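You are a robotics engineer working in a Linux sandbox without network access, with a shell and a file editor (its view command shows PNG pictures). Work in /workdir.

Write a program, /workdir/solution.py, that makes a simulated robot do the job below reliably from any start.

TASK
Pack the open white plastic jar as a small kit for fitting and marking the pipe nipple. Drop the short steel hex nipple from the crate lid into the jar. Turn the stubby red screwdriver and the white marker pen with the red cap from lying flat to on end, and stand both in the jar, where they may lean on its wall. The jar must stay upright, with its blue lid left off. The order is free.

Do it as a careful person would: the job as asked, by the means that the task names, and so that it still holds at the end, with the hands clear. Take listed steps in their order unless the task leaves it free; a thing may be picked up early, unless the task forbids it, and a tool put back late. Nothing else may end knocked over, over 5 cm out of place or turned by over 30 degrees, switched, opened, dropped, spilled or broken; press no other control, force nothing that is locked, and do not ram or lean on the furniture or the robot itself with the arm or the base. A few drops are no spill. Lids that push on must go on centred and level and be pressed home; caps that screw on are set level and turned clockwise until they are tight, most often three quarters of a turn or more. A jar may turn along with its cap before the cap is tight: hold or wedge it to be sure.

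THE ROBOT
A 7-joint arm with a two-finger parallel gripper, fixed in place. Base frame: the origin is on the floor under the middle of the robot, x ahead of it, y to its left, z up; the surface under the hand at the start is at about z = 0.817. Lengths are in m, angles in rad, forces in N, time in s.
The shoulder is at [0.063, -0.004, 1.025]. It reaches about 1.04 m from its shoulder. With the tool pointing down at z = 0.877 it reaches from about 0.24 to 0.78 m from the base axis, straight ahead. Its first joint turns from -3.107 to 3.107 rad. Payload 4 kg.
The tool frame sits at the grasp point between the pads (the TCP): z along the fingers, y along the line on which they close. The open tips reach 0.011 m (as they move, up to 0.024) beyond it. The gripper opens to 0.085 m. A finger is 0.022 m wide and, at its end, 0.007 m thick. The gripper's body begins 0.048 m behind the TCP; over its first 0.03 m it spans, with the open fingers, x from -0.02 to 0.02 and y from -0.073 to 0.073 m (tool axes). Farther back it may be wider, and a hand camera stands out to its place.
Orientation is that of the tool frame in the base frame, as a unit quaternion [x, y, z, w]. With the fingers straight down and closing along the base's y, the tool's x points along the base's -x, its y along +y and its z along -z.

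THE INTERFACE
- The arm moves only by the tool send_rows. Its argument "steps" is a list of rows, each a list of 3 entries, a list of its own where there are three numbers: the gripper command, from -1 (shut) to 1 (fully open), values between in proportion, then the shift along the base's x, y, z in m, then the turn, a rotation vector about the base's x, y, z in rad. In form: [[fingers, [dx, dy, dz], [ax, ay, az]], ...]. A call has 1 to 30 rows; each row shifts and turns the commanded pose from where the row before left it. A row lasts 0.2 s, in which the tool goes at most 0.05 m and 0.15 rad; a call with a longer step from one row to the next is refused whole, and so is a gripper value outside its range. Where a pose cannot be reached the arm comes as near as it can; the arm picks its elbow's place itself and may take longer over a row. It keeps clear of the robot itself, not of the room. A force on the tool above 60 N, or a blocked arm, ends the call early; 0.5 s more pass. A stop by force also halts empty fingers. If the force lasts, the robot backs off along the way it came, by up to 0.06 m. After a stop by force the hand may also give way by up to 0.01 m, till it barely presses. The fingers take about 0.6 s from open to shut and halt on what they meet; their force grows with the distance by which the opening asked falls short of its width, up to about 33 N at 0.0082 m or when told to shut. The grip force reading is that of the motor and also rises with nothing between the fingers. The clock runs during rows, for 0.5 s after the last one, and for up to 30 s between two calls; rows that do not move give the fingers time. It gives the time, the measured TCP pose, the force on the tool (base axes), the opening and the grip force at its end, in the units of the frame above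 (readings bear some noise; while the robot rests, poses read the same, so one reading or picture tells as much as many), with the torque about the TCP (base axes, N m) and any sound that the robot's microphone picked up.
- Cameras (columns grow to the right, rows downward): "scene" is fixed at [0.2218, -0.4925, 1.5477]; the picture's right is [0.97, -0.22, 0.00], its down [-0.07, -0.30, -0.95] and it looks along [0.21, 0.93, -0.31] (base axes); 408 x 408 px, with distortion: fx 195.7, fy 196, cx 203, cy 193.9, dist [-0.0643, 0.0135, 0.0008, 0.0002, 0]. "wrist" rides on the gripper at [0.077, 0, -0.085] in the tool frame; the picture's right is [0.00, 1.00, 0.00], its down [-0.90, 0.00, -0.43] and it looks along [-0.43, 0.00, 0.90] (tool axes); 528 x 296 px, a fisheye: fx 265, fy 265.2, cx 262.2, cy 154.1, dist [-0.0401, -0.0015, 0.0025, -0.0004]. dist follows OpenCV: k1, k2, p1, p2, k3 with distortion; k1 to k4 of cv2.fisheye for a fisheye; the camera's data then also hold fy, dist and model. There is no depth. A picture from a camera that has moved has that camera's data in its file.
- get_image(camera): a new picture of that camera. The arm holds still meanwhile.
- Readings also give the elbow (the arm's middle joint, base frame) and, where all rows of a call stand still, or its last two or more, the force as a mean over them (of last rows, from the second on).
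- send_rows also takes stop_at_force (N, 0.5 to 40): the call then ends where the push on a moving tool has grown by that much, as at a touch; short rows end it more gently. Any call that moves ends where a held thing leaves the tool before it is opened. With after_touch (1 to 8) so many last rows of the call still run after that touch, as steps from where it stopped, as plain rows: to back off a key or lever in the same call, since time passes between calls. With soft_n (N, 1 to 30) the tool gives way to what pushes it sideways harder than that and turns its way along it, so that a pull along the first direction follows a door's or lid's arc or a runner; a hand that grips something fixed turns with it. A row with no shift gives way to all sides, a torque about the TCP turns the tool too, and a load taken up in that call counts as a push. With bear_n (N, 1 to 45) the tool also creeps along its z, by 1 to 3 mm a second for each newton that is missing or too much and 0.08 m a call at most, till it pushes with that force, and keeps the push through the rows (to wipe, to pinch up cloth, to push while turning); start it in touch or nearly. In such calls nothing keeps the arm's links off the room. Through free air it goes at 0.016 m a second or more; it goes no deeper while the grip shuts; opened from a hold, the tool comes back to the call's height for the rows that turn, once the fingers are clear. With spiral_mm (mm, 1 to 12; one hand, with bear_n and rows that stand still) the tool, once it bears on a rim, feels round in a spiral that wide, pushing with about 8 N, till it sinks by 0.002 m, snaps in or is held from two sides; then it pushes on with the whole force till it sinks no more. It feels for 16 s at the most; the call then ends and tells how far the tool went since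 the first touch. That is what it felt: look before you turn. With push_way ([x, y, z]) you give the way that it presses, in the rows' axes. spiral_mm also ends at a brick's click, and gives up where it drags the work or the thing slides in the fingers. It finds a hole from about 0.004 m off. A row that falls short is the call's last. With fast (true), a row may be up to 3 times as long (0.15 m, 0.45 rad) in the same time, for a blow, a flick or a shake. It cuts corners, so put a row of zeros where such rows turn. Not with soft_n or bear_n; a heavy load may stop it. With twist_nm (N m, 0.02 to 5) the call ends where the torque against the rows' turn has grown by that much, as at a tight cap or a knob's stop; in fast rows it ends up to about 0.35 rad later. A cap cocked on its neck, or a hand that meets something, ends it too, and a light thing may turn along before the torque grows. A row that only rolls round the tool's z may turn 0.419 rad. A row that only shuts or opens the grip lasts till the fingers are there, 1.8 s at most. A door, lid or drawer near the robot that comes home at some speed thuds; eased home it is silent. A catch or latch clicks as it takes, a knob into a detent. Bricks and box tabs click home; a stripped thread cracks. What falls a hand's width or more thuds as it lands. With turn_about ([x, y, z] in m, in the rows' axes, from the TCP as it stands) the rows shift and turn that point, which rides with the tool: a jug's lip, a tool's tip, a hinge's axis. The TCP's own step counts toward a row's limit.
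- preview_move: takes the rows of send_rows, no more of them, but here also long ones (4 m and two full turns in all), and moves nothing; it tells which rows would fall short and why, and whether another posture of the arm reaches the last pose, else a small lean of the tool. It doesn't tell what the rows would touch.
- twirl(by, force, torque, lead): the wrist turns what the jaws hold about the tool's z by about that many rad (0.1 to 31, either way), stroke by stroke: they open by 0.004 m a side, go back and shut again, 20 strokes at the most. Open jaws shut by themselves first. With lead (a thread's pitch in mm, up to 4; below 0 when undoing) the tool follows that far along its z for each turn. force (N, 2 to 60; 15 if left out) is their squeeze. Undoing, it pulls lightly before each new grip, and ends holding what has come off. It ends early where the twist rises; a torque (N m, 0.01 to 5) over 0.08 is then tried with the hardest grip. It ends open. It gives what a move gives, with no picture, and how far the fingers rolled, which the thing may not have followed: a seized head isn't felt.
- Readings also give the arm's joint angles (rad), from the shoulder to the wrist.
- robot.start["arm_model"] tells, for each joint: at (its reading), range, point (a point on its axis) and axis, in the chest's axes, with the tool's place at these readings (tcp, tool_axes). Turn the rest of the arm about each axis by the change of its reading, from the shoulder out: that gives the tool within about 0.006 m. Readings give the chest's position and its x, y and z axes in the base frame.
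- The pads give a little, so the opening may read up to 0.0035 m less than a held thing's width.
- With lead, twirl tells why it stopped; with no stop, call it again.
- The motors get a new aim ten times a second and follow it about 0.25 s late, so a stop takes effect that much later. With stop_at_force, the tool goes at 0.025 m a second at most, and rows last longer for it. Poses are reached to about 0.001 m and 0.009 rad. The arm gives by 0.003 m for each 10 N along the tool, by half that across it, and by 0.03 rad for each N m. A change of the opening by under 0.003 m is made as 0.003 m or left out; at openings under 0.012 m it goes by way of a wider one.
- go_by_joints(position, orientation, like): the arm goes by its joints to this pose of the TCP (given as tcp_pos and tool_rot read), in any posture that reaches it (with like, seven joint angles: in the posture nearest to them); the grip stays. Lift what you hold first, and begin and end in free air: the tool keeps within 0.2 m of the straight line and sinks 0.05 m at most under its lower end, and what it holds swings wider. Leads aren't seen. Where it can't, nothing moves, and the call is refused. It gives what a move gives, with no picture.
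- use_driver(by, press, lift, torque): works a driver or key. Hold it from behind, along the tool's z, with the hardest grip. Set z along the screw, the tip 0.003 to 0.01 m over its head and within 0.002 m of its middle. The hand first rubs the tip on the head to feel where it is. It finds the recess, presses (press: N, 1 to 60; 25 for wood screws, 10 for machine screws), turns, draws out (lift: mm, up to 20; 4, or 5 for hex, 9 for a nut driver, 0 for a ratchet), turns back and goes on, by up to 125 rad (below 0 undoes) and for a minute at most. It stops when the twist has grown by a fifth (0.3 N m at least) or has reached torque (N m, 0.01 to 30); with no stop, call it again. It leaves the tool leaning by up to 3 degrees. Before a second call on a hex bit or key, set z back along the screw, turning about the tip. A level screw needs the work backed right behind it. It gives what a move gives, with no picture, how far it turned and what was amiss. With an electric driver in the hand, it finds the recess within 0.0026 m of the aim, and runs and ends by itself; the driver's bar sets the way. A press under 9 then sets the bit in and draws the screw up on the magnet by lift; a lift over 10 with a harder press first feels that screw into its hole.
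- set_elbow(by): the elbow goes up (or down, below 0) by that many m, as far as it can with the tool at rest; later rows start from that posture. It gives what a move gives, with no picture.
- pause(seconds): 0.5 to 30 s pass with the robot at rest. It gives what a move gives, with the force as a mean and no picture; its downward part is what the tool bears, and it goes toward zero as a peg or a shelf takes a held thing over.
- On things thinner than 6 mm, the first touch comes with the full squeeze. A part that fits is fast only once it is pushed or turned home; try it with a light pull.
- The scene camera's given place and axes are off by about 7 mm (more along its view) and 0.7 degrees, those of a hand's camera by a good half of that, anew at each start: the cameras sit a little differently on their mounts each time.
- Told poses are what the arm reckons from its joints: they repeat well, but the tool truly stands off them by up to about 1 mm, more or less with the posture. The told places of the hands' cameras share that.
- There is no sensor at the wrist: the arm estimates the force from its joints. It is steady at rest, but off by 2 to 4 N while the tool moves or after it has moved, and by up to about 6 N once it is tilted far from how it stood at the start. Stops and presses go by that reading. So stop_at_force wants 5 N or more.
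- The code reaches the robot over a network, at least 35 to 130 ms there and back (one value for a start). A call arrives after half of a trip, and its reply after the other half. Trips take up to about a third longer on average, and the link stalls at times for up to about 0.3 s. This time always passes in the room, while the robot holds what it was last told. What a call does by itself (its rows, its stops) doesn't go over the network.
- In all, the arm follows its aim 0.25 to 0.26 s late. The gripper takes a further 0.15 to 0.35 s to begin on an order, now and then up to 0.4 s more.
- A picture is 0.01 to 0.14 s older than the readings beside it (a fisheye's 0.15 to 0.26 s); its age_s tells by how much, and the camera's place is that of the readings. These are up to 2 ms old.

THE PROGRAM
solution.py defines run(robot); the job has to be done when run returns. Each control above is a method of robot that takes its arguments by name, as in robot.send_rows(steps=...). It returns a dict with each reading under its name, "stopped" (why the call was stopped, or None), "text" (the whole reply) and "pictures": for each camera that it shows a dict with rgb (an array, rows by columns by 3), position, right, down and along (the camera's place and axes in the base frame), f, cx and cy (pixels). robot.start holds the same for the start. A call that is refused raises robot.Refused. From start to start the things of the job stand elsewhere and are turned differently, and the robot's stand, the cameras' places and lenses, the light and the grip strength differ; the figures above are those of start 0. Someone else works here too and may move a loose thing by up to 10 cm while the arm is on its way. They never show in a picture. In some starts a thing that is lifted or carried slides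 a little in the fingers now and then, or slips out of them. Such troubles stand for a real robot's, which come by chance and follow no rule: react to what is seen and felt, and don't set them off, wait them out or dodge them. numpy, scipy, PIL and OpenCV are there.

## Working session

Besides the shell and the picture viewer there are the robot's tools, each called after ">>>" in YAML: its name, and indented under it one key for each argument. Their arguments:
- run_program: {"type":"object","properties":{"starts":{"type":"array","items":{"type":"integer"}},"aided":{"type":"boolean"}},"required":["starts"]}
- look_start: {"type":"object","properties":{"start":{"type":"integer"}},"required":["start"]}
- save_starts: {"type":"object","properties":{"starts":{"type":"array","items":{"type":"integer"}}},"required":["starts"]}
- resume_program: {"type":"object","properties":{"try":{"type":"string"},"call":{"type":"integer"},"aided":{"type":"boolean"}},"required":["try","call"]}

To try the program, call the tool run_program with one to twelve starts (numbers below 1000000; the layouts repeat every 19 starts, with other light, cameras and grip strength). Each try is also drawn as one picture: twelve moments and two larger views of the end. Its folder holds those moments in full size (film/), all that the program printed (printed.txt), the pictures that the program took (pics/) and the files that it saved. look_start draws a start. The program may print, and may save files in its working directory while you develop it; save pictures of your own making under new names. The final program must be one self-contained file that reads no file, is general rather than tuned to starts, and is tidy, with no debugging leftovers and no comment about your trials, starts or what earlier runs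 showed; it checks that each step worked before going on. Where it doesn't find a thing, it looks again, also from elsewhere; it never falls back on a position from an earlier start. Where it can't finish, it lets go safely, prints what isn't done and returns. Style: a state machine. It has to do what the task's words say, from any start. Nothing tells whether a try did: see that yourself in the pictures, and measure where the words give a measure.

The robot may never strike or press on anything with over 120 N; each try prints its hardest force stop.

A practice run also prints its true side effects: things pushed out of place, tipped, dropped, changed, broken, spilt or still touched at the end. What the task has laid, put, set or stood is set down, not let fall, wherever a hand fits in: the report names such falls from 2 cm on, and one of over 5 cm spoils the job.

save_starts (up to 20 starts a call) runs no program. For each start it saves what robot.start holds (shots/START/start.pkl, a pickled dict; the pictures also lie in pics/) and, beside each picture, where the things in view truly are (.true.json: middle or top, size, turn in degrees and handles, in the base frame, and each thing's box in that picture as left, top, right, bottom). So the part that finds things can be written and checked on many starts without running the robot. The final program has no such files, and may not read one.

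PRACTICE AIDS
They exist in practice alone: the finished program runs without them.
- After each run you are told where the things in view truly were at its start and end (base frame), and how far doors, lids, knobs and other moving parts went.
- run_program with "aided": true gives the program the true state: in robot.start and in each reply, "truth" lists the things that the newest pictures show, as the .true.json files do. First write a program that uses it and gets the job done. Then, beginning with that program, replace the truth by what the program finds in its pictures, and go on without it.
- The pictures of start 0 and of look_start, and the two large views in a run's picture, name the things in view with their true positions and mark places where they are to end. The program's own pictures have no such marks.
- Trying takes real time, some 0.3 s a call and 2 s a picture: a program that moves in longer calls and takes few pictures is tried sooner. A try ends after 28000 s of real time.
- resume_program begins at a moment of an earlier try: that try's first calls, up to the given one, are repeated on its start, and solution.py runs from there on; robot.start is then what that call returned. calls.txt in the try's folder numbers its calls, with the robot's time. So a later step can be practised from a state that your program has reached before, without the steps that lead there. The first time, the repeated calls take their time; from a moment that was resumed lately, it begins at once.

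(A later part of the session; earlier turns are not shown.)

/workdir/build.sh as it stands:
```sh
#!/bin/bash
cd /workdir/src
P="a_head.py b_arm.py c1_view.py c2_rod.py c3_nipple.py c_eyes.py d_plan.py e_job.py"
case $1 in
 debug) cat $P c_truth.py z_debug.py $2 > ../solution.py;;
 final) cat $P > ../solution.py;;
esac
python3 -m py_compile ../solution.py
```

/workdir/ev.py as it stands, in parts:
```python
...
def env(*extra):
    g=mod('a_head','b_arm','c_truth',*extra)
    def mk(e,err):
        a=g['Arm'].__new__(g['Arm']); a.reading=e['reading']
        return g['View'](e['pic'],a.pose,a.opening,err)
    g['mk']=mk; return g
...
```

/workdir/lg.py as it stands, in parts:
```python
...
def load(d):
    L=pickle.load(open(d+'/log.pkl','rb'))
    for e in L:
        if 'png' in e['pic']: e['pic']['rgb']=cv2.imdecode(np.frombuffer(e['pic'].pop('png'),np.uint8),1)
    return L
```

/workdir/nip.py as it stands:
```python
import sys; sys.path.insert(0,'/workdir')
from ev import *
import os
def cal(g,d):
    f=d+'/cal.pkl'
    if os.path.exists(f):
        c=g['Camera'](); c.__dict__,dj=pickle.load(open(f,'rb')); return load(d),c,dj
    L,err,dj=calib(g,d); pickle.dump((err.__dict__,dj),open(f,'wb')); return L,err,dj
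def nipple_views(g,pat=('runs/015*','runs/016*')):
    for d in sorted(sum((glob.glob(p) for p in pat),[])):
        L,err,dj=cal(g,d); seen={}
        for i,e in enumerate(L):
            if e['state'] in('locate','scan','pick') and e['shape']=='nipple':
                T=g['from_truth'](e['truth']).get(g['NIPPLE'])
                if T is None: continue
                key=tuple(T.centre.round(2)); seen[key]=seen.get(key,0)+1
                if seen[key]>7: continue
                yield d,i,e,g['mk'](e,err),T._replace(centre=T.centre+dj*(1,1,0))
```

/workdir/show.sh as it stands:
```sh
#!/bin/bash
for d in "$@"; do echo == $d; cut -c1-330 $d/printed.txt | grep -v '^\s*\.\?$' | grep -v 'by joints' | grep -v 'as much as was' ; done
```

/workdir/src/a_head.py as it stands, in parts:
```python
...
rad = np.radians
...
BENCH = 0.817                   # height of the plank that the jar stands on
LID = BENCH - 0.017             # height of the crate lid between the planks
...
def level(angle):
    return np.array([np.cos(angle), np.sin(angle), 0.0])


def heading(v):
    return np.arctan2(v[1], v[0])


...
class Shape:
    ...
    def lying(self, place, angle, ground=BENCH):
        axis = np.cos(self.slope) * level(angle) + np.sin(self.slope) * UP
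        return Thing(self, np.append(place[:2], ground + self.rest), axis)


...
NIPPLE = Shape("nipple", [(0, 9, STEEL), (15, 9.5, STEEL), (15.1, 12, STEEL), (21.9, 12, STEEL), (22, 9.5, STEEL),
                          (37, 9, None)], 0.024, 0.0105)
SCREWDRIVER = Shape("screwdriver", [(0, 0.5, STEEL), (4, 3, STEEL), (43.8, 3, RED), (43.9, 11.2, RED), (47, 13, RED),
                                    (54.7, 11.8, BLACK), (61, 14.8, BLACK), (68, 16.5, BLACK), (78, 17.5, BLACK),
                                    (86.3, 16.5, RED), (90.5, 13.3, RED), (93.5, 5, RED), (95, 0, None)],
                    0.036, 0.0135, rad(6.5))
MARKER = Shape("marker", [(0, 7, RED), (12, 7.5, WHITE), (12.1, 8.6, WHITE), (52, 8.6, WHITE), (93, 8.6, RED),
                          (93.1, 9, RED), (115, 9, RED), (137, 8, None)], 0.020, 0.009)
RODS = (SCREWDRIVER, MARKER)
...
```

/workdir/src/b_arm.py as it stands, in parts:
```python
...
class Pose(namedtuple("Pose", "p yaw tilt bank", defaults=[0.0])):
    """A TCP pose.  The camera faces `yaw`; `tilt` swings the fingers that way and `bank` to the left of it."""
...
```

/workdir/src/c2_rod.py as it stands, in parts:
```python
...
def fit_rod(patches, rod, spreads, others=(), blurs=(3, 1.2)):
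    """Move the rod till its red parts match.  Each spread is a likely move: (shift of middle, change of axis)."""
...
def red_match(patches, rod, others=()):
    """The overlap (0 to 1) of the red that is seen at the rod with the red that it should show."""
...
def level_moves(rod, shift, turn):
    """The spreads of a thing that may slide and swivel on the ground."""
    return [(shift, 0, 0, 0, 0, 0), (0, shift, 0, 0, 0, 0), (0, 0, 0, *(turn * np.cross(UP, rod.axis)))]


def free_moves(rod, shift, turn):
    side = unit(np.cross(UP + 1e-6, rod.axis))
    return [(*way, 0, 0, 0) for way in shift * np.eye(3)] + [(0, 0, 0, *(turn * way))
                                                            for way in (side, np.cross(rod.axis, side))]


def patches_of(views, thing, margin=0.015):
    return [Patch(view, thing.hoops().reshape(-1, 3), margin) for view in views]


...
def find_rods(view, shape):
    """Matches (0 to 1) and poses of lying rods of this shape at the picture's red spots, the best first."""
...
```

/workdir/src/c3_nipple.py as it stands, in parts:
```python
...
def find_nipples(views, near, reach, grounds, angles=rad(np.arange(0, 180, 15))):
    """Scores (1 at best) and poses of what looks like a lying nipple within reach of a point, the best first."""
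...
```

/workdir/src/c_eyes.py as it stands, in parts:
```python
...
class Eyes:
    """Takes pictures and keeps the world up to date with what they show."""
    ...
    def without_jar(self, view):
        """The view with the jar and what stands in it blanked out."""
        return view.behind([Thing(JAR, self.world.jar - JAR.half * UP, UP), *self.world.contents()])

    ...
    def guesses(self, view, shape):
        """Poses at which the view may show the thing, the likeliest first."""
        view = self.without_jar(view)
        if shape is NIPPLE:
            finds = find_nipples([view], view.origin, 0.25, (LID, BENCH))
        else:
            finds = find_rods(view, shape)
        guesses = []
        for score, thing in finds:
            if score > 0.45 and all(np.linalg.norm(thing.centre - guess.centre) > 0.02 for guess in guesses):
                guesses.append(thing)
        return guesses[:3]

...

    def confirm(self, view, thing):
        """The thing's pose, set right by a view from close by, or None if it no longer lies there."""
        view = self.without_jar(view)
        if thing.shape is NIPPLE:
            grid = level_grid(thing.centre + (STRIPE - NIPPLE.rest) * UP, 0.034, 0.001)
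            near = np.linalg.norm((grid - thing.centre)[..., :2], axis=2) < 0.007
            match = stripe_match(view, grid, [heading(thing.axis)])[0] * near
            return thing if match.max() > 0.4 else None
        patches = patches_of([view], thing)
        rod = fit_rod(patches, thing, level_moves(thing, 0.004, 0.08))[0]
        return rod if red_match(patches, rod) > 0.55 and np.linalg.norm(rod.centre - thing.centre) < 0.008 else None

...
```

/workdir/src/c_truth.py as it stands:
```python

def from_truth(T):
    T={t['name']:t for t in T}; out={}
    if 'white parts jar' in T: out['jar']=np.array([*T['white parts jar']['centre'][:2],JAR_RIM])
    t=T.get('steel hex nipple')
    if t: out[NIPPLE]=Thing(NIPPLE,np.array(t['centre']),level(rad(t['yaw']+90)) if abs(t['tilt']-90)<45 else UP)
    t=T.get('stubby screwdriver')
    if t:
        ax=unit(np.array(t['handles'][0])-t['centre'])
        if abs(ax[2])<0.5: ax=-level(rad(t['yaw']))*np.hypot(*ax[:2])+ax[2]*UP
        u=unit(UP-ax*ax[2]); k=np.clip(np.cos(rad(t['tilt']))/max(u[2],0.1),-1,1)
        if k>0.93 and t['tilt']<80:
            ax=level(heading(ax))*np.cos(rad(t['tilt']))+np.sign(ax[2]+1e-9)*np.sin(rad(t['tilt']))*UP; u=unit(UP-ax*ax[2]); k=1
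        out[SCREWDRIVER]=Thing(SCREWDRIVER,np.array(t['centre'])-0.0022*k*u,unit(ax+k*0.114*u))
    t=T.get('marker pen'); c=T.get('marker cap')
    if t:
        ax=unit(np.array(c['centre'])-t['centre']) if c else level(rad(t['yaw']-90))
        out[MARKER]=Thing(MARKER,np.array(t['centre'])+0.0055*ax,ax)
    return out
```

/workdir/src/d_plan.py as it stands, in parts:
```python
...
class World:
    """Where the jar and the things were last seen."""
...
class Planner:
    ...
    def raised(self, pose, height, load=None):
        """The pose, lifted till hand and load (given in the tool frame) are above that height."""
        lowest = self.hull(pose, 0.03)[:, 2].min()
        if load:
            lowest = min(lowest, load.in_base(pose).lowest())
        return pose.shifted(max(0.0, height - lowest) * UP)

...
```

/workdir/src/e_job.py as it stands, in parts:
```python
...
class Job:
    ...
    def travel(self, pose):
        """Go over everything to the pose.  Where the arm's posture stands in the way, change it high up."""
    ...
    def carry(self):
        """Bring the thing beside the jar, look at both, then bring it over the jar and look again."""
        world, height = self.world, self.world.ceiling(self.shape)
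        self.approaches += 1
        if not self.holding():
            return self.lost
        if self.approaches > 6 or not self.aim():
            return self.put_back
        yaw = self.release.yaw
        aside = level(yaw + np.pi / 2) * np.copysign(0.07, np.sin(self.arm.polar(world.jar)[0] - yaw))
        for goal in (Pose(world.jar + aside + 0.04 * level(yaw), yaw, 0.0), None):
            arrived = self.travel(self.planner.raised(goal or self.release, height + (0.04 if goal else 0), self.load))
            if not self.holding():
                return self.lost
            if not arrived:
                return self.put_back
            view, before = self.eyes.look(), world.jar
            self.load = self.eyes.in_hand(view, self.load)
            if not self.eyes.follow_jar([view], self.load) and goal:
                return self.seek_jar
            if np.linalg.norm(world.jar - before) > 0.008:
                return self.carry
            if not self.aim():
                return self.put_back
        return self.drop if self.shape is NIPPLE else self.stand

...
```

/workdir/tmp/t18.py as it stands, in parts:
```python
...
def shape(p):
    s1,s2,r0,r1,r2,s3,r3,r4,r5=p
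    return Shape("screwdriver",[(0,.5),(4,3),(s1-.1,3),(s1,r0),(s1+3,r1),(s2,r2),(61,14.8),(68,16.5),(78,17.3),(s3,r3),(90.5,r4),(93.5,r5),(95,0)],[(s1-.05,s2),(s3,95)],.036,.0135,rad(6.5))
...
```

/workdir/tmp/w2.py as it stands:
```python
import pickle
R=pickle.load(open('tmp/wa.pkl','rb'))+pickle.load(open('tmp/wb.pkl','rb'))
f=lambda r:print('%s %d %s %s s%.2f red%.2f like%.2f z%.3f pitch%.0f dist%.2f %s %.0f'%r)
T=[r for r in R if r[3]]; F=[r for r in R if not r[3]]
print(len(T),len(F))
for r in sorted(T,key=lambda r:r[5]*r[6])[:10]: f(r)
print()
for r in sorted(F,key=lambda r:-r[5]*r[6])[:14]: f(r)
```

```bash
cd /workdir && python3 tmp/w2.py; ./show.sh runs/023_start42 | head -60; ./show.sh runs/023_start52 | head -70
```

```text
65 139
019_start44 56 scr True s0.72 red0.42 like0.65 z0.823 pitch6 dist0.07 [ 3.  8. -7.] 1
019_start28 21 scr True s0.43 red0.88 like0.36 z0.831 pitch6 dist0.22 [ 1.  1. -0.] 1
023_start42 44 scr True s0.50 red0.84 like0.73 z0.821 pitch-6 dist0.05 [-1.  1.  0.] 2
019_start27 20 mar True s0.83 red0.83 like0.75 z0.825 pitch0 dist0.24 [-3.  1. -1.] 0
019_start27 18 mar True s0.83 red0.83 like0.85 z0.824 pitch-1 dist0.16 [-2.  1. -2.] 1
019_start28 110 scr True s0.68 red0.82 like0.87 z0.816 pitch9 dist0.04 [-0. -1.  4.] 2
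018_start24 23 scr True s0.74 red0.85 like0.85 z0.831 pitch7 dist0.04 [0. 0. 0.] 1
018_start21 21 scr True s0.82 red0.85 like0.89 z0.831 pitch6 dist0.04 [0. 1. 0.] 1
023_start41 20 scr True s0.80 red0.85 like0.91 z0.830 pitch6 dist0.05 [ 0.  0. -1.] 1
023_start41 20 mar True s0.79 red0.81 like0.96 z0.822 pitch-0 dist0.29 [ 0.  4. -4.] 1

019_start44 38 mar False s0.48 red0.70 like0.89 z0.801 pitch-2 dist0.11 [ -6.  14. -25.] 2
019_start44 89 mar False s0.58 red0.69 like0.82 z0.811 pitch4 dist0.07 [ -2.   3. -15.] 5
018_start16 53 mar False s0.84 red0.67 like0.83 z0.826 pitch1 dist0.04 [14. 21. -0.] 5
019_start44 80 mar False s0.65 red0.69 like0.81 z0.812 pitch-1 dist0.07 [ -3.   3. -14.] 2
019_start26 63 scr False s0.51 red0.70 like0.70 z0.830 pitch9 dist0.08 [-41.   2.  -1.] 165
018_start20 22 scr False s0.49 red0.69 like0.69 z0.830 pitch9 dist0.03 [-23.  34.  -0.] 164
019_start28 110 scr False s0.46 red0.69 like0.68 z0.815 pitch9 dist0.04 [-40.  10.   3.] 163
021_start36 45 scr False s0.52 red0.68 like0.69 z0.830 pitch8 dist0.02 [14. 39.  2.] 162
019_start27 33 scr False s0.50 red0.68 like0.68 z0.830 pitch9 dist0.03 [-24.  33.  -1.] 165
023_start52 21 scr False s0.49 red0.69 like0.67 z0.830 pitch9 dist0.01 [-13.  39.  -1.] 164
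019_start27 39 scr False s0.50 red0.67 like0.67 z0.830 pitch8 dist0.01 [ 5. 41. -1.] 165
018_start22 20 scr False s0.48 red0.68 like0.67 z0.830 pitch9 dist0.08 [-32. -26.  -1.] 165
019_start29 30 scr False s0.49 red0.67 like0.67 z0.831 pitch7 dist0.01 [-4. 41. -0.] 166
021_start31 20 scr False s0.49 red0.67 like0.67 z0.830 pitch7 dist0.05 [-35.  23.  -1.] 166
== runs/023_start42
[1 6s cpu0.0] begin 
[5 11s cpu0.8] survey 
[17 36s cpu0.9] calibrate 
[28 54s cpu3.1] locate nip c=[0.6848, 0.1814, 0.8105] hd=-1 pitch=0 jar [0.3661 0.2265] {nip err [2.8, 0.4, 0.5] 1}
[28 54s cpu0.0] plan [0.0, 0.0, 0.0, 0.034] lay None
[37 70s cpu0.4] pick w 0.0238 load nip c=[0.0002, 0.0, 0.0154] hd=180 pitch=0 at nip c=[0.6848, 0.1814, 0.8105] hd=-1 pitch=0 {nip err [2.8, 0.4, 0.5] 1}
[41 76s cpu0.2] carry w 0.0208 load nip c=[0.0002, 0.0, 0.0154] hd=180 pitch=0
[46 83s cpu0.1] drop nip c=[0.3614, 0.2297, 0.8776] hd=-25 pitch=-0 off [-0.0052  0.0029] tilt 0 yaw 335 entry 0 0
[54 94s cpu1.0] inspect jar [0.369 0.234] nip c=[0.369, 0.255, 0.8315] hd=7 pitch=0 {nip err [1.0, 0.0, 0.5] 3}
[63 107s cpu0.8] locate scr c=[0.3629, -0.1823, 0.8305] hd=52 pitch=6 jar [0.369 0.234] {scr err [0.9, -0.3, -0.3] 1}
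[63 107s cpu0.1] plan [0.028, 0.0, -52.0, 0.056] lay None
[72 122s cpu0.3] pick w 0.0356 load scr c=[0.0152, 0.0, 0.0359] hd=180 pitch=-58 at scr c=[0.3627, -0.1824, 0.8305] hd=52 pitch=6 {scr err [0.7, -0.4, -0.3] 1}
    call 73 send_rows | stopped in row 9: the held thing left the tool; the commanded pose is  |  [0.4479, -0.0438, 0.9761] 0.0 [1.3, -0.4, 0.2] 
[73 124s cpu0.2] carry w 0.0000 load scr c=[0.0152, 0.0, 0.0359] hd=180 pitch=-58
The screwdriver slipped out of the fingers.
[74 125s cpu0.0] lost 
[82 138s cpu2.3] inspect jar [0.3689 0.2341] nip c=[0.3689, 0.2551, 0.8315] hd=7 pitch=0 {nip err [0.9, 0.1, 0.5] 3}
    call 94 send_rows |  | SHORT [0.0457, 0.1613, 1.0183] 0.0851 [2.5, 0.5, 1.9] [0.649, -0.627, -0.36, 2.304, -0.354, 1.278, 0.766]
    call 96 send_rows |  | SHORT [0.046, 0.1613, 1.0183] 0.0851 [0.5, 0.9, 1.0] [0.651, -0.618, -0.353, 2.304, -0.356, 1.279, 0.77]
    call 98 send_rows |  | SHORT [0.0459, 0.1613, 1.0182] 0.0851 [1.7, 0.7, 1.4] [0.649, -0.625, -0.36, 2.304, -0.354, 1.278, 0.766]
    call 102 send_rows |  | SHORT [0.0453, 0.1611, 1.0185] 0.0851 [1.6, 0.2, 2.3] [0.806, -0.59, -0.323, 2.302, -0.302, 1.239, 0.642]
    call 103 send_rows |  | SHORT [0.0456, 0.1609, 1.0183] 0.0851 [2.1, 1.0, 2.2] [0.806, -0.59, -0.319, 2.302, -0.302, 1.239, 0.644]
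    call 105 send_rows |  | SHORT [0.0457, 0.161, 1.0184] 0.0851 [0.8, 0.5, 1.6] [0.808, -0.585, -0.312, 2.302, -0.304, 1.241, 0.649]
    call 107 send_rows |  | SHORT [0.0456, 0.1609, 1.0184] 0.0851 [-0.6, 0.6, 0.5] [0.806, -0.59, -0.319, 2.302, -0.302, 1.239, 0.644]
    call 127 send_rows |  | SHORT [-0.0308, 0.3541, 1.0081] 0.0851 [1.2, 0.9, 1.4] [0.794, -0.124, -0.899, 2.157, -0.239, 0.641, 0.272]
    call 129 send_rows |  | SHORT [-0.0307, 0.3541, 1.0112] 0.0851 [-0.4, 2.8, 0.5] [0.848, -0.124, -0.848, 2.152, -0.23, 0.649, 0.26]
    call 131 send_rows |  | SHORT [-0.0307, 0.3541, 1.0112] 0.0851 [-0.5, 2.5, 0.5] [0.848, -0.124, -0.848, 2.152, -0.23, 0.649, 0.26]
[156 308s cpu5.1] locate 
[165 322s cpu1.9] inspect jar [0.3689 0.234 ] nip c=[0.3689, 0.255, 0.8315] hd=7 pitch=0 {nip err [0.9, 0.0, 0.5] 3}
    call 183 send_rows |  | SHORT [0.0389, 0.2199, 1.0071] 0.0851 [0.3, 2.0, 1.3] [0.768, -0.449, -0.49, 2.285, -0.363, 1.051, 0.579]
    call 186 send_rows |  | SHORT [0.0391, 0.2196, 1.011] 0.0851 [-0.6, 0.4, 0.6] [0.773, -0.459, -0.471, 2.279, -0.367, 1.063, 0.586]
    call 188 send_rows |  | SHORT [0.0388, 0.22, 1.0113] 0.0851 [0.6, 1.9, 1.0] [0.768, -0.457, -0.49, 2.272, -0.356, 1.065, 0.571]
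    call 192 send_rows |  | SHORT [0.0382, 0.2206, 1.0065] 0.0851 [1.5, 0.4, 0.4] [0.834, -0.443, -0.471, 2.29, -0.333, 1.025, 0.517]
    call 193 send_rows |  | SHORT [0.0384, 0.2206, 1.0063] 0.0851 [1.6, 0.5, 0.5] [0.834, -0.442, -0.469, 2.292, -0.333, 1.025, 0.518]
    call 198 send_rows |  | SHORT [-0.1384, 0.0978, 1.0085] 0.0851 [-0.1, 2.8, 0.9] [2.608, -0.515, -0.021, 2.417, -0.052, 0.803, 0.08]
    call 223 send_rows |  | SHORT [-0.0904, 0.3714, 1.0084] 0.0851 [0.1, 0.2, -0.6] [0.59, 0.223, -1.538, 2.07, 0.445, 0.668, -0.419]
    call 225 send_rows |  | SHORT [-0.0926, 0.3712, 1.0116] 0.0851 [1.0, 1.9, 0.1] [0.586, 0.239, -1.566, 2.061, 0.473, 0.688, -0.443]
    call 227 send_rows |  | SHORT [-0.0937, 0.3711, 1.0117] 0.0851 [1.3, 1.0, 0.4] [0.593, 0.246, -1.567, 2.059, 0.489, 0.693, -0.463]
[249 523s cpu6.1] locate 
[259 538s cpu1.7] inspect jar [0.3687 0.2341] nip c=[0.3697, 0.2551, 0.8315] hd=7 pitch=0 {nip err [1.7, 0.1, 0.5] 3}
    call 271 send_rows |  | SHORT [0.0201, 0.2532, 1.0082] 0.0851 [1.0, 2.1, 0.5] [1.018, -0.449, -0.382, 2.365, -0.412, 0.815, 0.546]
    call 273 send_rows |  | SHORT [0.0206, 0.253, 1.0109] 0.0851 [0.9, 1.1, 1.9] [1.014, -0.456, -0.386, 2.356, -0.407, 0.826, 0.539]
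    call 275 send_rows |  | SHORT [0.0203, 0.253, 1.012] 0.0851 [0.0, 1.2, 2.0] [1.018, -0.452, -0.374, 2.354, -0.41, 0.833, 0.546]
    call 279 send_rows |  | SHORT [0.0211, 0.2536, 1.0072] 0.0851 [0.2, 0.3, 2.7] [1.047, -0.436, -0.358, 2.367, -0.401, 0.806, 0.55]
    call 280 send_rows |  | SHORT [0.0214, 0.2534, 1.0069] 0.0851 [0.2, 0.2, 2.9] [1.047, -0.436, -0.356, 2.367, -0.403, 0.806, 0.552]
    call 282 send_rows |  | SHORT [0.0211, 0.2532, 1.0099] 0.0851 [0.6, 2.7, 0.5] [1.047, -0.442, -0.353, 2.36, -0.4, 0.82, 0.55]
    call 284 send_rows |  | SHORT [0.0212, 0.2529, 1.0114] 0.0851 [1.2, 2.0, 0.8] [1.042, -0.449, -0.363, 2.354, -0.393, 0.824, 0.541]
    call 287 send_rows |  | SHORT [-0.1747, 0.1764, 1.011] 0.0851 [-1.5, 1.4, 0.7] [1.482, -0.394, -0.632, 2.293, -0.539, 0.822, 0.674]
[333 741s cpu5.4] locate 
[343 757s cpu2.2] inspect jar [0.3692 0.234 ] nip c=[0.3692, 0.255, 0.8315] hd=7 pitch=0 {nip err [1.2, 0.0, 0.5] 3}
[352 768s cpu1.2] locate mar c=[0.4059, 0.3691, 0.826] hd=-180 pitch=0 jar [0.3692 0.234 ] {mar err [0.4, -0.8, 0.1] 1}
[352 768s cpu0.1] plan [0.04, 0.0, -40.0, 0.038] lay None
[361 781s cpu0.2] pick w 0.0205 load mar c=[0.0307, 0.0, 0.0494] hd=-180 pitch=-40 at mar c=[0.4063, 0.3692, 0.826] hd=-180 pitch=0 {mar err [0.8, -0.7, 0.1] 1}
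[365 789s cpu1.1] carry w 0.0201 load mar c=[0.0283, -0.0005, 0.051] hd=-180 pitch=-40
[371 800s cpu0.1] stand mar c=[0.3712, 0.2313, 0.8879] hd=37 pitch=90 off [ 0.0021 -0.0032] tilt 50 yaw 110 entry 50 -0
[379 813s cpu2.0] inspect jar [0.3689 0.2341] nip c=[0.3689, 0.2551, 0.8315] hd=7 pitch=0 | mar c=[0.3711, 0.2294, 0.8899] hd=-77 pitch=89 {nip err [0.9, 0.1, 0.5] 3} {mar err [0.2, 0.4, 2.4] 2}
[380 816s cpu0.0] finish 
Not packed: screwdriver.
== runs/023_start52
[1 7s cpu0.0] begin 
[5 12s cpu0.8] survey 
[17 34s cpu1.0] calibrate 
[30 57s cpu5.1] locate nip c=[0.6846, 0.284, 0.8105] hd=0 pitch=0 jar [0.2742 0.3482] {nip err [2.6, 3.0, 0.5] 2}
[30 57s cpu0.0] plan [0.0, 0.0, 0.0, 0.034] lay None
[40 76s cpu0.4] pick w 0.0239 load nip c=[-0.0, -0.0, 0.0154] hd=180 pitch=-0 at nip c=[0.6846, 0.284, 0.8105] hd=0 pitch=0 {nip err [2.6, 3.0, 0.5] 2}
[44 83s cpu0.3] carry w 0.0239 load nip c=[-0.0, -0.0, 0.0154] hd=180 pitch=-0
[49 90s cpu0.1] drop nip c=[0.2681, 0.3478, 0.8771] hd=-2 pitch=-0 off [-0.006  -0.0006] tilt 0 yaw 358 entry 0 0
[57 102s cpu1.0] inspect jar [0.2741 0.3482] nip c=[0.2641, 0.3502, 0.8315] hd=0 pitch=0 {nip err [-0.9, 2.2, 0.5] 2}
[66 112s cpu1.5] locate scr c=[0.4722, 0.3245, 0.8305] hd=109 pitch=6 jar [0.2741 0.3482] {scr err [0.2, 1.5, -0.3] 1}
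[66 112s cpu0.1] plan [0.028, 0.0, -52.0, 0.056] lay None
[75 128s cpu0.5] pick w 0.0356 load scr c=[0.0148, -0.0, 0.0365] hd=-180 pitch=-59 at scr c=[0.4722, 0.324, 0.8305] hd=109 pitch=6 {scr err [0.2, 1.0, -0.3] 1}
[79 134s cpu1.3] carry w 0.0353 load scr c=[0.0153, -0.0003, 0.0352] hd=180 pitch=-60
[87 151s cpu0.1] stand scr c=[0.2723, 0.3518, 0.8702] hd=121 pitch=85 off [-0.0018  0.0043] tilt 25 yaw 120 entry 13 7
[97 168s cpu2.6] inspect jar [0.2741 0.3492] nip c=[0.2641, 0.3612, 0.8315] hd=15 pitch=0 | scr c=[0.2687, 0.3595, 0.8689] hd=122 pitch=76 {nip err [1.1, 1.2, 0.5] 3} {scr err [-0.4, 3.9, 0.7] 3}
[106 180s cpu0.8] locate mar c=[0.4048, 0.4713, 0.826] hd=-180 pitch=0 jar [0.2741 0.3492] {mar err [-0.7, 1.4, 0.1] 1}
[106 180s cpu0.1] plan [0.0, 0.0, 0.0, 0.037] lay mar c=[0.4048, 0.4713, 0.826] hd=164 pitch=0
[115 192s cpu0.3] pick w 0.0173 load mar c=[0.0005, 0.0, 0.0165] hd=180 pitch=0 at mar c=[0.4045, 0.4709, 0.826] hd=-180 pitch=0 {mar err [-1.0, 1.0, 0.1] 1}
[116 194s cpu0.0] turn 
[120 200s cpu0.0] set_down 
[129 212s cpu0.6] locate mar c=[0.4048, 0.4731, 0.826] hd=164 pitch=0 jar [0.2741 0.3492] {mar err [0.2, 1.6, 0.1] 2}
[129 212s cpu0.1] plan [0.04, 0.0, -40.0, 0.038] lay None
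    call 138 send_rows | stopped in row 3: the held thing left the tool; the commanded pose is  |  [0.3519, 0.4883, 0.8697] 0.0 [2.4, -1.0, -1.5] 
[138 224s cpu0.3] pick w 0.0000 load mar c=[0.0307, -0.0, 0.0501] hd=180 pitch=-40 at mar c=[0.4052, 0.4729, 0.826] hd=164 pitch=0 {mar err [0.5, 1.5, 0.1] 1}
[138 224s cpu0.0] carry w 0.0000 load mar c=[0.0307, -0.0, 0.0501] hd=180 pitch=-40
The marker slipped out of the fingers.
[139 225s cpu0.0] lost 
[149 240s cpu3.6] inspect jar [0.2741 0.349 ] nip c=[0.2641, 0.36, 0.8315] hd=15 pitch=0 | scr c=[0.2687, 0.3594, 0.869] hd=122 pitch=76 {nip err [1.1, -0.0, 0.5] 3} {scr err [-0.4, 3.8, 0.8] 3}
[158 253s cpu0.7] locate mar c=[0.4055, 0.4731, 0.826] hd=165 pitch=0 jar [0.2741 0.349 ] {mar err [-0.1, 1.7, 0.1] 1}
[158 253s cpu0.1] plan [0.04, 0.0, -40.0, 0.038] lay None
[167 266s cpu0.3] pick w 0.0180 load mar c=[0.0302, -0.0, 0.0499] hd=-180 pitch=-40 at mar c=[0.4061, 0.4728, 0.826] hd=165 pitch=0 {mar err [0.5, 1.4, 0.1] 1}
    call 168 send_rows | stopped in row 5: the held thing left the tool; the commanded pose is  |  [0.3439, 0.48, 0.9777] 0.0 [-2.1, -0.5, 0.2] 
[168 268s cpu0.2] carry w 0.0000 load mar c=[0.0302, -0.0, 0.0499] hd=-180 pitch=-40
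The marker slipped out of the fingers.
[169 269s cpu0.0] lost 
[179 283s cpu3.2] inspect jar [0.274  0.3491] nip c=[0.264, 0.3611, 0.8315] hd=15 pitch=0 | scr c=[0.2687, 0.3596, 0.8688] hd=122 pitch=76 {nip err [1.0, 1.1, 0.5] 3} {scr err [-0.4, 4.0, 0.6] 3}
[188 296s cpu0.9] locate mar c=[0.373, 0.4966, 0.826] hd=167 pitch=0 jar [0.274  0.3491] {mar err [-0.6, 2.4, -0.1] 1}
[188 296s cpu0.1] plan [0.04, 0.0, -40.0, 0.038] lay None
[197 309s cpu0.3] pick w 0.0167 load mar c=[0.0304, 0.0, 0.0496] hd=-180 pitch=-40 at mar c=[0.3736, 0.496, 0.826] hd=167 pitch=0 {mar err [-0.0, 1.9, -0.1] 1}
    call 198 send_rows | stopped in row 9: the held thing left the tool; the commanded pose is  |  [0.2979, 0.4529, 1.0391] 0.0 [-0.8, 0.3, 1.3] 
[198 311s cpu0.2] carry w 0.0000 load mar c=[0.0304, 0.0, 0.0496] hd=-180 pitch=-40
The marker slipped out of the fingers.
[199 312s cpu0.0] lost 
[207 324s cpu4.5] inspect jar [0.2742 0.3492] nip c=[0.2652, 0.3612, 0.8315] hd=15 pitch=0 | scr c=[0.269, 0.3596, 0.8692] hd=123 pitch=76 {nip err [2.2, 1.2, 0.5] 3} {scr err [-0.1, 4.0, 1.0] 3}
    call 219 send_rows |  | SHORT [0.0469, 0.1619, 1.0179] 0.0851 [0.5, 0.1, -0.3] [1.62, -0.52, -0.017, 2.313, -0.005, 1.136, 0.01]
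    call 221 send_rows |  | SHORT [0.0469, 0.1619, 1.0212] 0.0851 [-0.3, -1.3, 0.7] [1.625, -0.524, 0.002, 2.304, -0.01, 1.148, 0.03]
    call 223 send_rows |  | SHORT [0.0469, 0.1619, 1.0213] 0.0851 [-0.6, -1.3, 0.5] [1.623, -0.52, -0.009, 2.3, -0.007, 1.152, 0.023]
    call 227 send_rows |  | SHORT [0.0458, 0.1612, 1.0166] 0.0851 [-0.1, -0.7, -0.1] [1.616, -0.524, -0.014, 2.32, -0.014, 1.133, 0.033]
    call 228 send_rows |  | SHORT [0.0137, 0.1185, 1.0173] 0.0851 [-1.1, -0.5, -1.1] [2.656, -0.688, 0.202, 2.351, 0.234, 1.285, -0.539]
    call 233 send_rows |  | SHORT [-0.102, 0.0756, 1.017] 0.0851 [-1.6, -1.5, 1.2] [2.543, -0.482, -0.072, 2.304, -0.059, 1.094, 0.122]
    call 244 send_rows |  | SHORT [-0.0342, 0.3538, 1.0082] 0.0851 [-2.0, -0.7, 0.2] [1.379, -0.091, -0.401, 2.173, -0.098, 0.613, 0.108]
    call 246 send_rows |  | SHORT [-0.0342, 0.3543, 1.0215] 0.0851 [-2.3, -0.1, 1.7] [1.267, -0.112, -0.489, 2.136, -0.133, 0.668, 0.147]
    call 248 send_rows |  | SHORT [-0.0353, 0.3532, 1.0214] 0.0851 [-1.8, -0.3, 2.2] [1.04, -0.127, -0.679, 2.133, -0.204, 0.677, 0.236]
    call 255 send_rows |  | SHORT [-0.0347, 0.3528, 1.0063] 0.0851 [-2.5, -0.9, -1.1] [1.058, -0.094, -0.698, 2.161, -0.141, 0.627, 0.154]
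    call 257 send_rows |  | SHORT [-0.0351, 0.3526, 1.0219] 0.0851 [-0.3, -1.0, -0.4] [1.061, -0.122, -0.672, 2.124, -0.176, 0.689, 0.199]
    call 259 send_rows |  | SHORT [-0.0351, 0.3527, 1.0219] 0.0851 [-0.3, -1.0, -0.4] [1.061, -0.122, -0.672, 2.124, -0.176, 0.689, 0.199]
[278 496s cpu2.9] locate 
[289 515s cpu3.7] inspect jar [0.2741 0.349 ] nip c=[0.2621, 0.36, 0.8315] hd=15 pitch=0 | scr c=[0.2689, 0.3595, 0.8687] hd=123 pitch=76 {nip err [-0.9, -0.0, 0.5] 3} {scr err [-0.2, 3.9, 0.5] 3}
    call 297 send_rows |  | SHORT [0.0422, 0.2201, 1.0076] 0.0851 [1.0, -0.8, 0.5] [1.309, -0.524, -0.14, 2.417, -0.213, 0.824, 0.319]
    call 300 send_rows |  | SHORT [-0.036, 0.3562, 1.0992] 0.0851 [-1.0, -1.3, 1.2] [1.724, -0.168, -0.086, 1.93, -0.026, 0.939, 0.028]
    call 303 send_rows |  | SHORT [-0.0361, 0.3564, 1.0983] 0.0851 [0.1, -1.1, 1.0] [1.766, -0.168, -0.052, 1.934, -0.016, 0.937, 0.017]
    call 308 send_rows |  | SHORT [0.0383, 0.2201, 1.0077] 0.0851 [0.9, -2.0, 1.7] [1.628, -0.374, -0.035, 2.302, -0.002, 0.949, 0.009]
    call 311 send_rows |  | SHORT [0.039, 0.2202, 1.0208] 0.0851 [-1.0, -0.2, 1.8] [1.658, -0.386, 0.002, 2.264, -0.003, 1.004, 0.012]
    call 313 send_rows |  | SHORT [0.039, 0.2202, 1.0208] 0.0851 [-0.9, -0.2, 1.7] [1.658, -0.386, 0.002, 2.264, -0.003, 1.004, 0.012]
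    call 325 send_rows |  | SHORT [-0.0787, 0.3726, 1.0084] 0.0851 [-0.2, -0.6, 1.0] [3.081, -0.117, 1.089, 2.157, 0.208, 0.583, -0.18]
    call 326 send_rows |  | SHORT [-0.0787, 0.3726, 1.0083] 0.0851 [-0.3, -0.8, 0.8] [3.079, -0.117, 1.089, 2.157, 0.209, 0.583, -0.182]
    call 327 send_rows |  | SHORT [-0.0787, 0.3726, 1.0084] 0.0851 [-0.3, -0.9, 0.8] [3.079, -0.117, 1.089, 2.157, 0.209, 0.583, -0.182]
    call 328 send_rows |  | SHORT [-0.0787, 0.3726, 1.0084] 0.0851 [-0.3, -0.8, 0.8] [3.079, -0.117, 1.089, 2.157, 0.209, 0.583, -0.182]
    call 330 send_rows |  | SHORT [-0.0787, 0.3726, 1.021] 0.0851 [0.6, -0.5, 0.2] [2.974, -0.124, 0.976, 2.126, 0.202, 0.63, -0.178]
```

View /workdir/start0/pics/000_wrist.png

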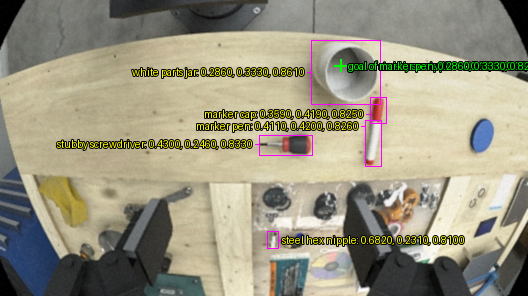

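```bash
cd /workdir && ls runs/023_start52 runs/023_start52/film runs/023_start52/pics | head -60; cat shots/0/pics/*scene*.true.json 2>/dev/null | python3 -c "
import sys,json
T=json.load(sys.stdin)
T=T if isinstance(T,list) else T.get('things',T)
for t in T: print({k:v for k,v in t.items() if k not in('box',)})
" | cut -c1-260
```

```text
runs/023_start52:
cal.pkl
calls.txt
film
film.png
log.pkl
pics
printed.txt
solution.py

runs/023_start52/film:
00_0s.png
01_46s.png
02_87s.png
03_110s.png
04_164s.png
05_232s.png
06_320s.png
07_451s.png
08_629s.png
09_735s.png
10_875s.png
11_974s.png

runs/023_start52/pics:
000_scene.json
000_scene.png
000_wrist.json
000_wrist.png
004_wrist.json
004_wrist.png
006_wrist.json
006_wrist.png
009_wrist.json
009_wrist.png
011_wrist.json
011_wrist.png
014_wrist.json
014_wrist.png
019_wrist.json
019_wrist.png
021_wrist.json
021_wrist.png
025_wrist.json
025_wrist.png
030_wrist.json
030_wrist.png
033_wrist.json
033_wrist.png
035_wrist.json
035_wrist.png
037_wrist.json
037_wrist.png
043_wrist.json
043_wrist.png
045_wrist.json
045_wrist.png
053_wrist.json
053_wrist.png
055_wrist.json
{'name': 'steel hex nipple', 'centre': [0.682, 0.231, 0.81], 'size': [0.024, 0.021, 0.037], 'yaw': 88.0, 'tilt': 90, 'foot_top_z': [0.8, 0.821]}
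{'name': 'white parts jar', 'centre': [0.286, 0.333, 0.861], 'size': [0.088, 0.088, 0.088], 'yaw': -153.0, 'tilt': 0, 'foot_top_z': [0.817, 0.905]}
{'name': 'stubby screwdriver', 'centre': [0.43, 0.246, 0.833], 'size': [0.095, 0.036, 0.033], 'yaw': -86.0, 'tilt': 0, 'foot_top_z': [0.817, 0.85], 'handles': [[0.428, 0.272, 0.833]]}
{'name': 'marker pen', 'centre': [0.411, 0.42, 0.826], 'size': [0.018, 0.018, 0.123], 'yaw': -90.0, 'tilt': 90, 'foot_top_z': [0.815, 0.836]}
{'name': 'marker cap', 'centre': [0.359, 0.419, 0.825], 'size': [0.02, 0.018, 0.043], 'yaw': -90.0, 'tilt': 90, 'foot_top_z': [0.814, 0.837]}
```

```bash
cd /workdir && cp -r src src_bak4 && python3 - <<'E'
import re
p='src/c_eyes.py'; s=open(p).read()
old=s[s.index("        guesses = []\n"):s.index("    def confirm(")]
new='''        guesses, least = [], 0.45 if shape is NIPPLE else 0.3
        for score, thing in finds:
            if score > least and all(np.linalg.norm(thing.centre - guess.centre) > 0.02 for guess in guesses):
                guesses.append(thing)
        return guesses[:3]

    def measure(self, views, guess):
        """The thing's pose from several views of it, or None if they do not bear the guess out.

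        A rod that rests askew on something looks doubtful in any one view, so it must fit all of them closely.
        """
        views = [self.without_jar(view) for view in views]
        if guess.shape is NIPPLE:
            finds = find_nipples(views, guess.centre, 0.03, (LID, BENCH))
            return finds[0][1] if finds and finds[0][0] > 0.48 else None
        finds = [(score, rod) for view in views for score, rod in find_rods(view, guess.shape)
                 if score > 0.3 and np.linalg.norm(rod.centre - guess.centre) < 0.06]
        for score, rod in sorted(finds, key=lambda find: -find[0])[:6]:
            patches = patches_of(views, rod, 0.025)
            rod = settle_rod(patches, rod)
            if red_match(patches, rod) > (0.6 if score > 0.6 else 0.76):
                return rod
        return None

'''
s=s.replace(old,new); open(p,'w').write(s)
p='src/c2_rod.py'; s=open(p).read()
s=s.replace('''def patches_of(views''','''def settle_rod(patches, rod):
    """Fit the rod freely to several views; if it turns out to lie flat on the plank or the lid, fit it so."""
    rod = fit_rod(patches, rod, free_moves(rod, 0.01, 0.15))[0]
    for ground in (BENCH, LID):
        flat = rod.shape.lying(rod.centre, heading(rod.axis), ground)
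        if abs(flat.centre[2] - rod.centre[2]) < 0.006 and flat.axis @ rod.axis > np.cos(rad(10)):
            return fit_rod(patches, flat, level_moves(flat, 0.01, 0.15))[0]
    return rod


def patches_of(views''')
open(p,'w').write(s)
E
cat > tmp/w3.py <<'E'
from nip import *
import sys
g=env('c1_view','c2_rod','c3_nipple','c_eyes','d_plan'); globals().update({k:v for k,v in g.items() if k[0]!='_'})
for d in sys.argv[1:]:
    L,cam,dj=cal(g,d); w=World(); ey=Eyes(None,None,w); ey.camera=cam; n=0
    for i,e in enumerate(L):
        if e['state']!='locate' or e['shape']=='nipple' or abs(e['pic']['position'][2]-BENCH-.3)>.006: continue
        T={}
        for q in L[:i+1]: T.update(from_truth(q['truth']))
        w.jar=T['jar']+dj; w.things={s:T[s]._replace(centre=T[s].centre+dj) for s in RODS if s in T}
        sh=SCREWDRIVER if e['shape']=='screwdriver' else MARKER
        G=ey.guesses(mk(e,cam),sh); n+=1
        if G: print(d[5:],i,sh.name,'true',T[sh].centre.round(3) if sh in T else None,[(x.centre[:2].round(3).tolist()) for x in G])
        E=L[i+1:i+4]
        if G and len(E)==3 and all(q['state']=='locate' and abs(q['pic']['position'][2]-BENCH-.28)<.006 for q in E):
            r=ey.measure([mk(q,cam) for q in E],G[0]); t=w.things.get(sh)
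            print('      ->',r and ((1e3*(r.centre-t.centre)).round(),np.degrees(np.arccos(t.axis@r.axis)).round()))
    print(d,n)
E
(python3 tmp/w3.py runs/023_start42 runs/019_start44 > tmp/o1.txt 2>&1 &) ; python3 tmp/w3.py runs/023_start52 runs/019_start28 runs/019_start26 | cut -c1-150; sleep 5; cut -c1-150 tmp/o1.txt
```

```text
023_start52 20 screwdriver true [0.472 0.323 0.831] [[0.472, 0.325], [0.458, 0.365]]
      -> (array([-0., -1., -0.]), np.float64(1.0))
023_start52 32 marker true [0.406 0.47  0.826] [[0.405, 0.471]]
      -> (array([-1., -1.,  0.]), np.float64(1.0))
023_start52 38 marker true [0.405 0.471 0.826] [[0.405, 0.473]]
      -> (array([-0., -1.,  0.]), np.float64(2.0))
023_start52 47 marker true [0.406 0.471 0.826] [[0.406, 0.473]]
      -> (array([-1., -1.,  0.]), np.float64(1.0))
023_start52 56 marker true [0.374 0.494 0.826] [[0.373, 0.497]]
      -> (array([-1.,  0., -0.]), np.float64(1.0))
runs/023_start52 59
019_start28 100 screwdriver true [0.513 0.271 0.831] [[0.514, 0.271], [0.538, 0.237]]
      -> (array([-0., -0., -0.]), np.float64(1.0))
019_start28 109 screwdriver true [0.624 0.312 0.812] [[0.62, 0.312], [0.58, 0.323]]
      -> (array([ 0., -1.,  1.]), np.float64(1.0))
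019_start28 121 marker true [0.456 0.42  0.826] [[0.456, 0.42]]
      -> (array([-1., -0.,  0.]), np.float64(1.0))
019_start28 127 marker true [0.453 0.419 0.826] [[0.453, 0.419]]
      -> (array([-1., -0.,  0.]), np.float64(1.0))
019_start28 136 marker true [0.429 0.466 0.826] [[0.429, 0.466]]
      -> (array([-1.,  0., -0.]), np.float64(1.0))
runs/019_start28 5
019_start26 32 screwdriver true [ 0.279 -0.113  0.831] [[0.28, -0.111]]
019_start26 34 screwdriver true [ 0.279 -0.113  0.831] [[0.368, 0.424]]
019_start26 47 screwdriver true [ 0.279 -0.113  0.831] [[0.279, -0.111]]
019_start26 62 screwdriver true [ 0.279 -0.113  0.831] [[0.28, -0.11]]
      -> (array([ 0.,  0., -0.]), np.float64(1.0))
019_start26 68 marker true [0.406 0.42  0.826] [[0.404, 0.422]]
      -> (array([-1.,  0.,  0.]), np.float64(1.0))
019_start26 77 marker true [0.428 0.474 0.826] [[0.427, 0.477]]
      -> (array([-1.,  1.,  0.]), np.float64(2.0))
runs/019_start26 30
023_start42 19 screwdriver true [ 0.362 -0.182  0.831] [[0.361, -0.181], [0.389, -0.151]]
      -> (array([-0.,  0., -0.]), np.float64(1.0))
023_start42 28 screwdriver true [ 0.621 -0.11   0.821] [[0.617, -0.107]]
023_start42 34 screwdriver true [ 0.621 -0.11   0.821] [[0.623, -0.053], [0.608, -0.093]]
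023_start42 35 screwdriver true [ 0.621 -0.11   0.821] [[0.616, -0.104], [0.631, -0.065]]
023_start42 37 screwdriver true [ 0.621 -0.11   0.821] [[0.617, -0.111]]
023_start42 41 screwdriver true [ 0.621 -0.11   0.821] [[0.641, -0.058]]
023_start42 43 screwdriver true [ 0.621 -0.11   0.821] [[0.624, -0.11]]
      -> (array([-1.,  1.,  0.]), np.float64(2.0))
023_start42 53 screwdriver true [ 0.621 -0.11   0.821] [[0.617, -0.107]]
      -> (array([-1.,  1.,  2.]), np.float64(2.0))
023_start42 57 screwdriver true [ 0.621 -0.11   0.821] [[0.596, -0.094]]
023_start42 63 screwdriver true [ 0.621 -0.11   0.821] [[0.62, -0.048], [0.603, -0.086]]
023_start42 64 screwdriver true [ 0.621 -0.11   0.821] [[0.631, -0.06], [0.616, -0.099]]
023_start42 66 screwdriver true [ 0.621 -0.11   0.821] [[0.618, -0.11]]
      -> (array([-1.,  1.,  1.]), np.float64(2.0))
023_start42 75 screwdriver true [ 0.621 -0.11   0.821] [[0.627, -0.106]]
023_start42 82 screwdriver true [ 0.621 -0.11   0.821] [[0.617, -0.108]]
023_start42 84 screwdriver true [ 0.621 -0.11   0.821] [[0.611, -0.101], [0.623, -0.06]]
023_start42 89 screwdriver true [ 0.621 -0.11   0.821] [[0.614, -0.095], [0.629, -0.055]]
023_start42 91 screwdriver true [ 0.621 -0.11   0.821] [[0.62, -0.105], [0.635, -0.066]]
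023_start42 93 screwdriver true [ 0.621 -0.11   0.821] [[0.617, -0.114]]
023_start42 105 marker true [0.406 0.37  0.826] [[0.406, 0.37], [0.654, -0.094]]
      -> (array([-1., -0.,  0.]), np.float64(1.0))
runs/023_start42 61
019_start44 49 screwdriver true [ 0.089 -0.242  0.831] [[0.083, -0.235], [0.062, -0.271]]
      -> None
019_start44 55 screwdriver true [ 0.046 -0.289  0.831] [[0.042, -0.282], [0.0, -0.278]]
      -> None
019_start44 67 screwdriver true [ 0.114 -0.263  0.831] [[0.107, -0.254], [0.065, -0.255]]
      -> None
019_start44 79 marker true [ 0.37  -0.356  0.826] [[0.361, -0.353]]
      -> (array([ -3.,   4., -17.]), np.float64(2.0))
019_start44 88 marker true [ 0.338 -0.293  0.826] [[0.329, -0.291]]
      -> None
runs/019_start44 5
```

```bash
cd /workdir && ./show.sh runs/019_start44 | grep -v SHORT | cut -c1-170 | head -60
```

```text
== runs/019_start44
[1 4s cpu0.0] begin 
[3 6s cpu0.4] survey 
[5 9s cpu0.5] survey 
[9 15s cpu0.5] survey 
[19 33s cpu1.0] calibrate 
[22 44s cpu0.5] survey 
[26 55s cpu0.7] survey 
[36 82s cpu0.8] survey 
[42 99s cpu0.9] survey 
[45 108s cpu0.9] survey 
[49 116s cpu0.6] survey 
[51 120s cpu0.9] survey 
[53 127s cpu0.6] survey 
[56 136s cpu0.9] survey 
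[56 136s cpu0.0] survey 
[58 140s cpu0.7] survey 
[60 146s cpu0.8] survey 
[62 149s cpu0.8] survey 
[66 156s cpu0.7] survey 
[78 178s cpu1.1] calibrate 
[89 196s cpu2.5] locate nip c=[0.1824, -0.6336, 0.8105] hd=90 pitch=0 jar [ 0.1985 -0.2836] {nip err [0.4, -1.6, 0.5] 2}
[89 196s cpu0.0] plan [0.0, 0.0, 0.0, 0.034] lay None
[98 208s cpu0.3] pick w 0.0241 load nip c=[0.0001, -0.0, 0.016] hd=180 pitch=0 at nip c=[0.1824, -0.6336, 0.8105] hd=90 pitch=0 {nip err [0.4, -1.6, 0.5] 2}
INJECT drop nipple [ 0.2206 -0.4495  0.9531]
[101 213s cpu0.0] carry w 0.0000 load nip c=[0.0001, -0.0, 0.016] hd=180 pitch=0
The nipple slipped out of the fingers.
[101 213s cpu0.0] lost 
[109 224s cpu0.7] inspect jar [ 0.1987 -0.2837] 
[118 235s cpu2.7] locate nip c=[0.2204, -0.4461, 0.8275] hd=-69 pitch=0 jar [ 0.1987 -0.2837] {nip err [0.4, 1.9, 0.5] 1}
[118 235s cpu0.0] plan [0.0, 180.0, 0.0, 0.034] lay None
[127 246s cpu0.4] pick w 0.0235 load nip c=[-0.0003, -0.0, 0.0159] hd=0 pitch=0 at nip c=[0.2204, -0.4461, 0.8275] hd=-69 pitch=0 {nip err [0.4, 1.9, 0.5] 1}
[131 252s cpu0.2] carry w 0.0235 load nip c=[-0.0003, -0.0, 0.0159] hd=0 pitch=0
[136 259s cpu0.1] drop nip c=[0.2025, -0.2881, 0.877] hd=-48 pitch=-0 off [ 0.004  -0.0046] tilt 0 yaw 132 entry 0 0
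[146 272s cpu0.9] inspect jar [ 0.1961 -0.2883] nip c=[0.1801, -0.3053, 0.8315] hd=142 pitch=0 {nip err [-0.9, 0.7, 0.5] 2}
[155 282s cpu1.2] locate scr c=[0.0893, -0.2412, 0.8305] hd=-124 pitch=6 jar [ 0.1959 -0.2883] {scr err [0.3, 0.8, -0.3] 2}
[155 282s cpu0.2] plan [0.02, 0.0, -15.0, 0.053] lay scr c=[0.0461, -0.29, 0.8305] hd=173 pitch=6
[164 298s cpu0.3] pick w 0.0354 load scr c=[0.0184, -0.0, 0.0198] hd=-180 pitch=-21 at scr c=[0.0887, -0.241, 0.8305] hd=-124 pitch=6 {scr err [-0.3, 1.0, -0.3] 2}
[165 301s cpu0.0] turn 
[169 307s cpu0.0] set_down 
[178 318s cpu1.1] locate scr c=[0.046, -0.2882, 0.8305] hd=173 pitch=6 jar [ 0.1961 -0.2884] {scr err [0.0, 0.8, -0.3] 0}
[178 318s cpu0.1] plan [0.028, 0.0, -52.0, 0.056] lay None
[187 334s cpu0.4] pick w 0.0357 load scr c=[0.0142, -0.0, 0.0358] hd=-180 pitch=-58 at scr c=[0.0461, -0.2879, 0.8305] hd=173 pitch=6 {scr err [0.1, 1.1, -0.3] 0}
INJECT drop screwdriver [ 0.0616 -0.2617  0.969 ]
[190 339s cpu0.0] carry w 0.0000 load scr c=[0.0142, -0.0, 0.0358] hd=-180 pitch=-58
The screwdriver slipped out of the fingers.
[190 339s cpu0.0] lost 
[206 361s cpu2.6] inspect jar [ 0.211  -0.2927] nip c=[0.19, -0.3057, 0.8315] hd=120 pitch=0 {nip err [-1.0, 1.3, 0.5] 13}
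[215 373s cpu1.1] locate scr c=[0.1139, -0.2625, 0.8305] hd=178 pitch=6 jar [ 0.211 -0.293] {scr err [-0.1, 0.5, -0.3] 1}
[215 373s cpu0.1] plan [0.028, 0.0, -47.0, 0.056] lay None
[224 388s cpu0.4] pick w 0.0360 load scr c=[0.017, -0.0, 0.0352] hd=-180 pitch=-53 at scr c=[0.1138, -0.262, 0.8305] hd=179 pitch=6 {scr err [-0.2, 1.0, -0.3] 0}
[228 395s cpu1.2] carry w 0.0360 load scr c=[0.0177, -0.0004, 0.0351] hd=-180 pitch=-53
[234 407s cpu0.1] stand scr c=[0.206, -0.2948, 0.8691] hd=-153 pitch=85 off [-0.0043 -0.0022] tilt 32 yaw 210 entry 32 0
[242 419s cpu2.5] inspect jar [ 0.21   -0.2916] nip c=[0.189, -0.3046, 0.8315] hd=120 pitch=0 | scr c=[0.1995, -0.2973, 0.8691] hd=-152 pitch=76 {nip err [-1.0, 0.4, 0.5]
[253 434s cpu1.1] locate mar c=[0.3697, -0.3536, 0.826] hd=91 pitch=0 jar [ 0.21   -0.2916] {mar err [-0.2, 1.9, 0.1] 1}
[253 434s cpu0.1] plan [0.04, 0.0, -40.0, 0.038] lay None
[262 447s cpu0.4] pick w 0.0204 load mar c=[0.0311, -0.0, 0.0497] hd=180 pitch=-40 at mar c=[0.3694, -0.3544, 0.826] hd=91 pitch=0 {mar err [-0.5, 1.1, 0.1] 1}
INJECT drop marker [ 0.3426 -0.3051  1.0122]
[265 453s cpu0.0] carry w 0.0000 load mar c=[0.0311, -0.0, 0.0497] hd=180 pitch=-40
The marker slipped out of the fingers.
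```

```bash
cd /workdir && python3 - <<'E'
p='src/e_job.py'; s=open(p).read()
old='''        for goal in (Pose(world.jar + aside + 0.04 * level(yaw), yaw, 0.0), None):
            arrived = self.travel(self.planner.raised(goal or self.release, height + (0.04 if goal else 0), self.load))
'''
new='''        beside = self.planner.raised(Pose(world.jar + aside + 0.04 * level(yaw), yaw, 0.0), height + 0.04)
        for goal in (beside, None):
            arrived = self.travel(self.planner.raised(goal or self.release, height, self.load))
'''
assert old in s
open(p,'w').write(s.replace(old,new))
E
./build.sh debug
```

```text
(no output)
```

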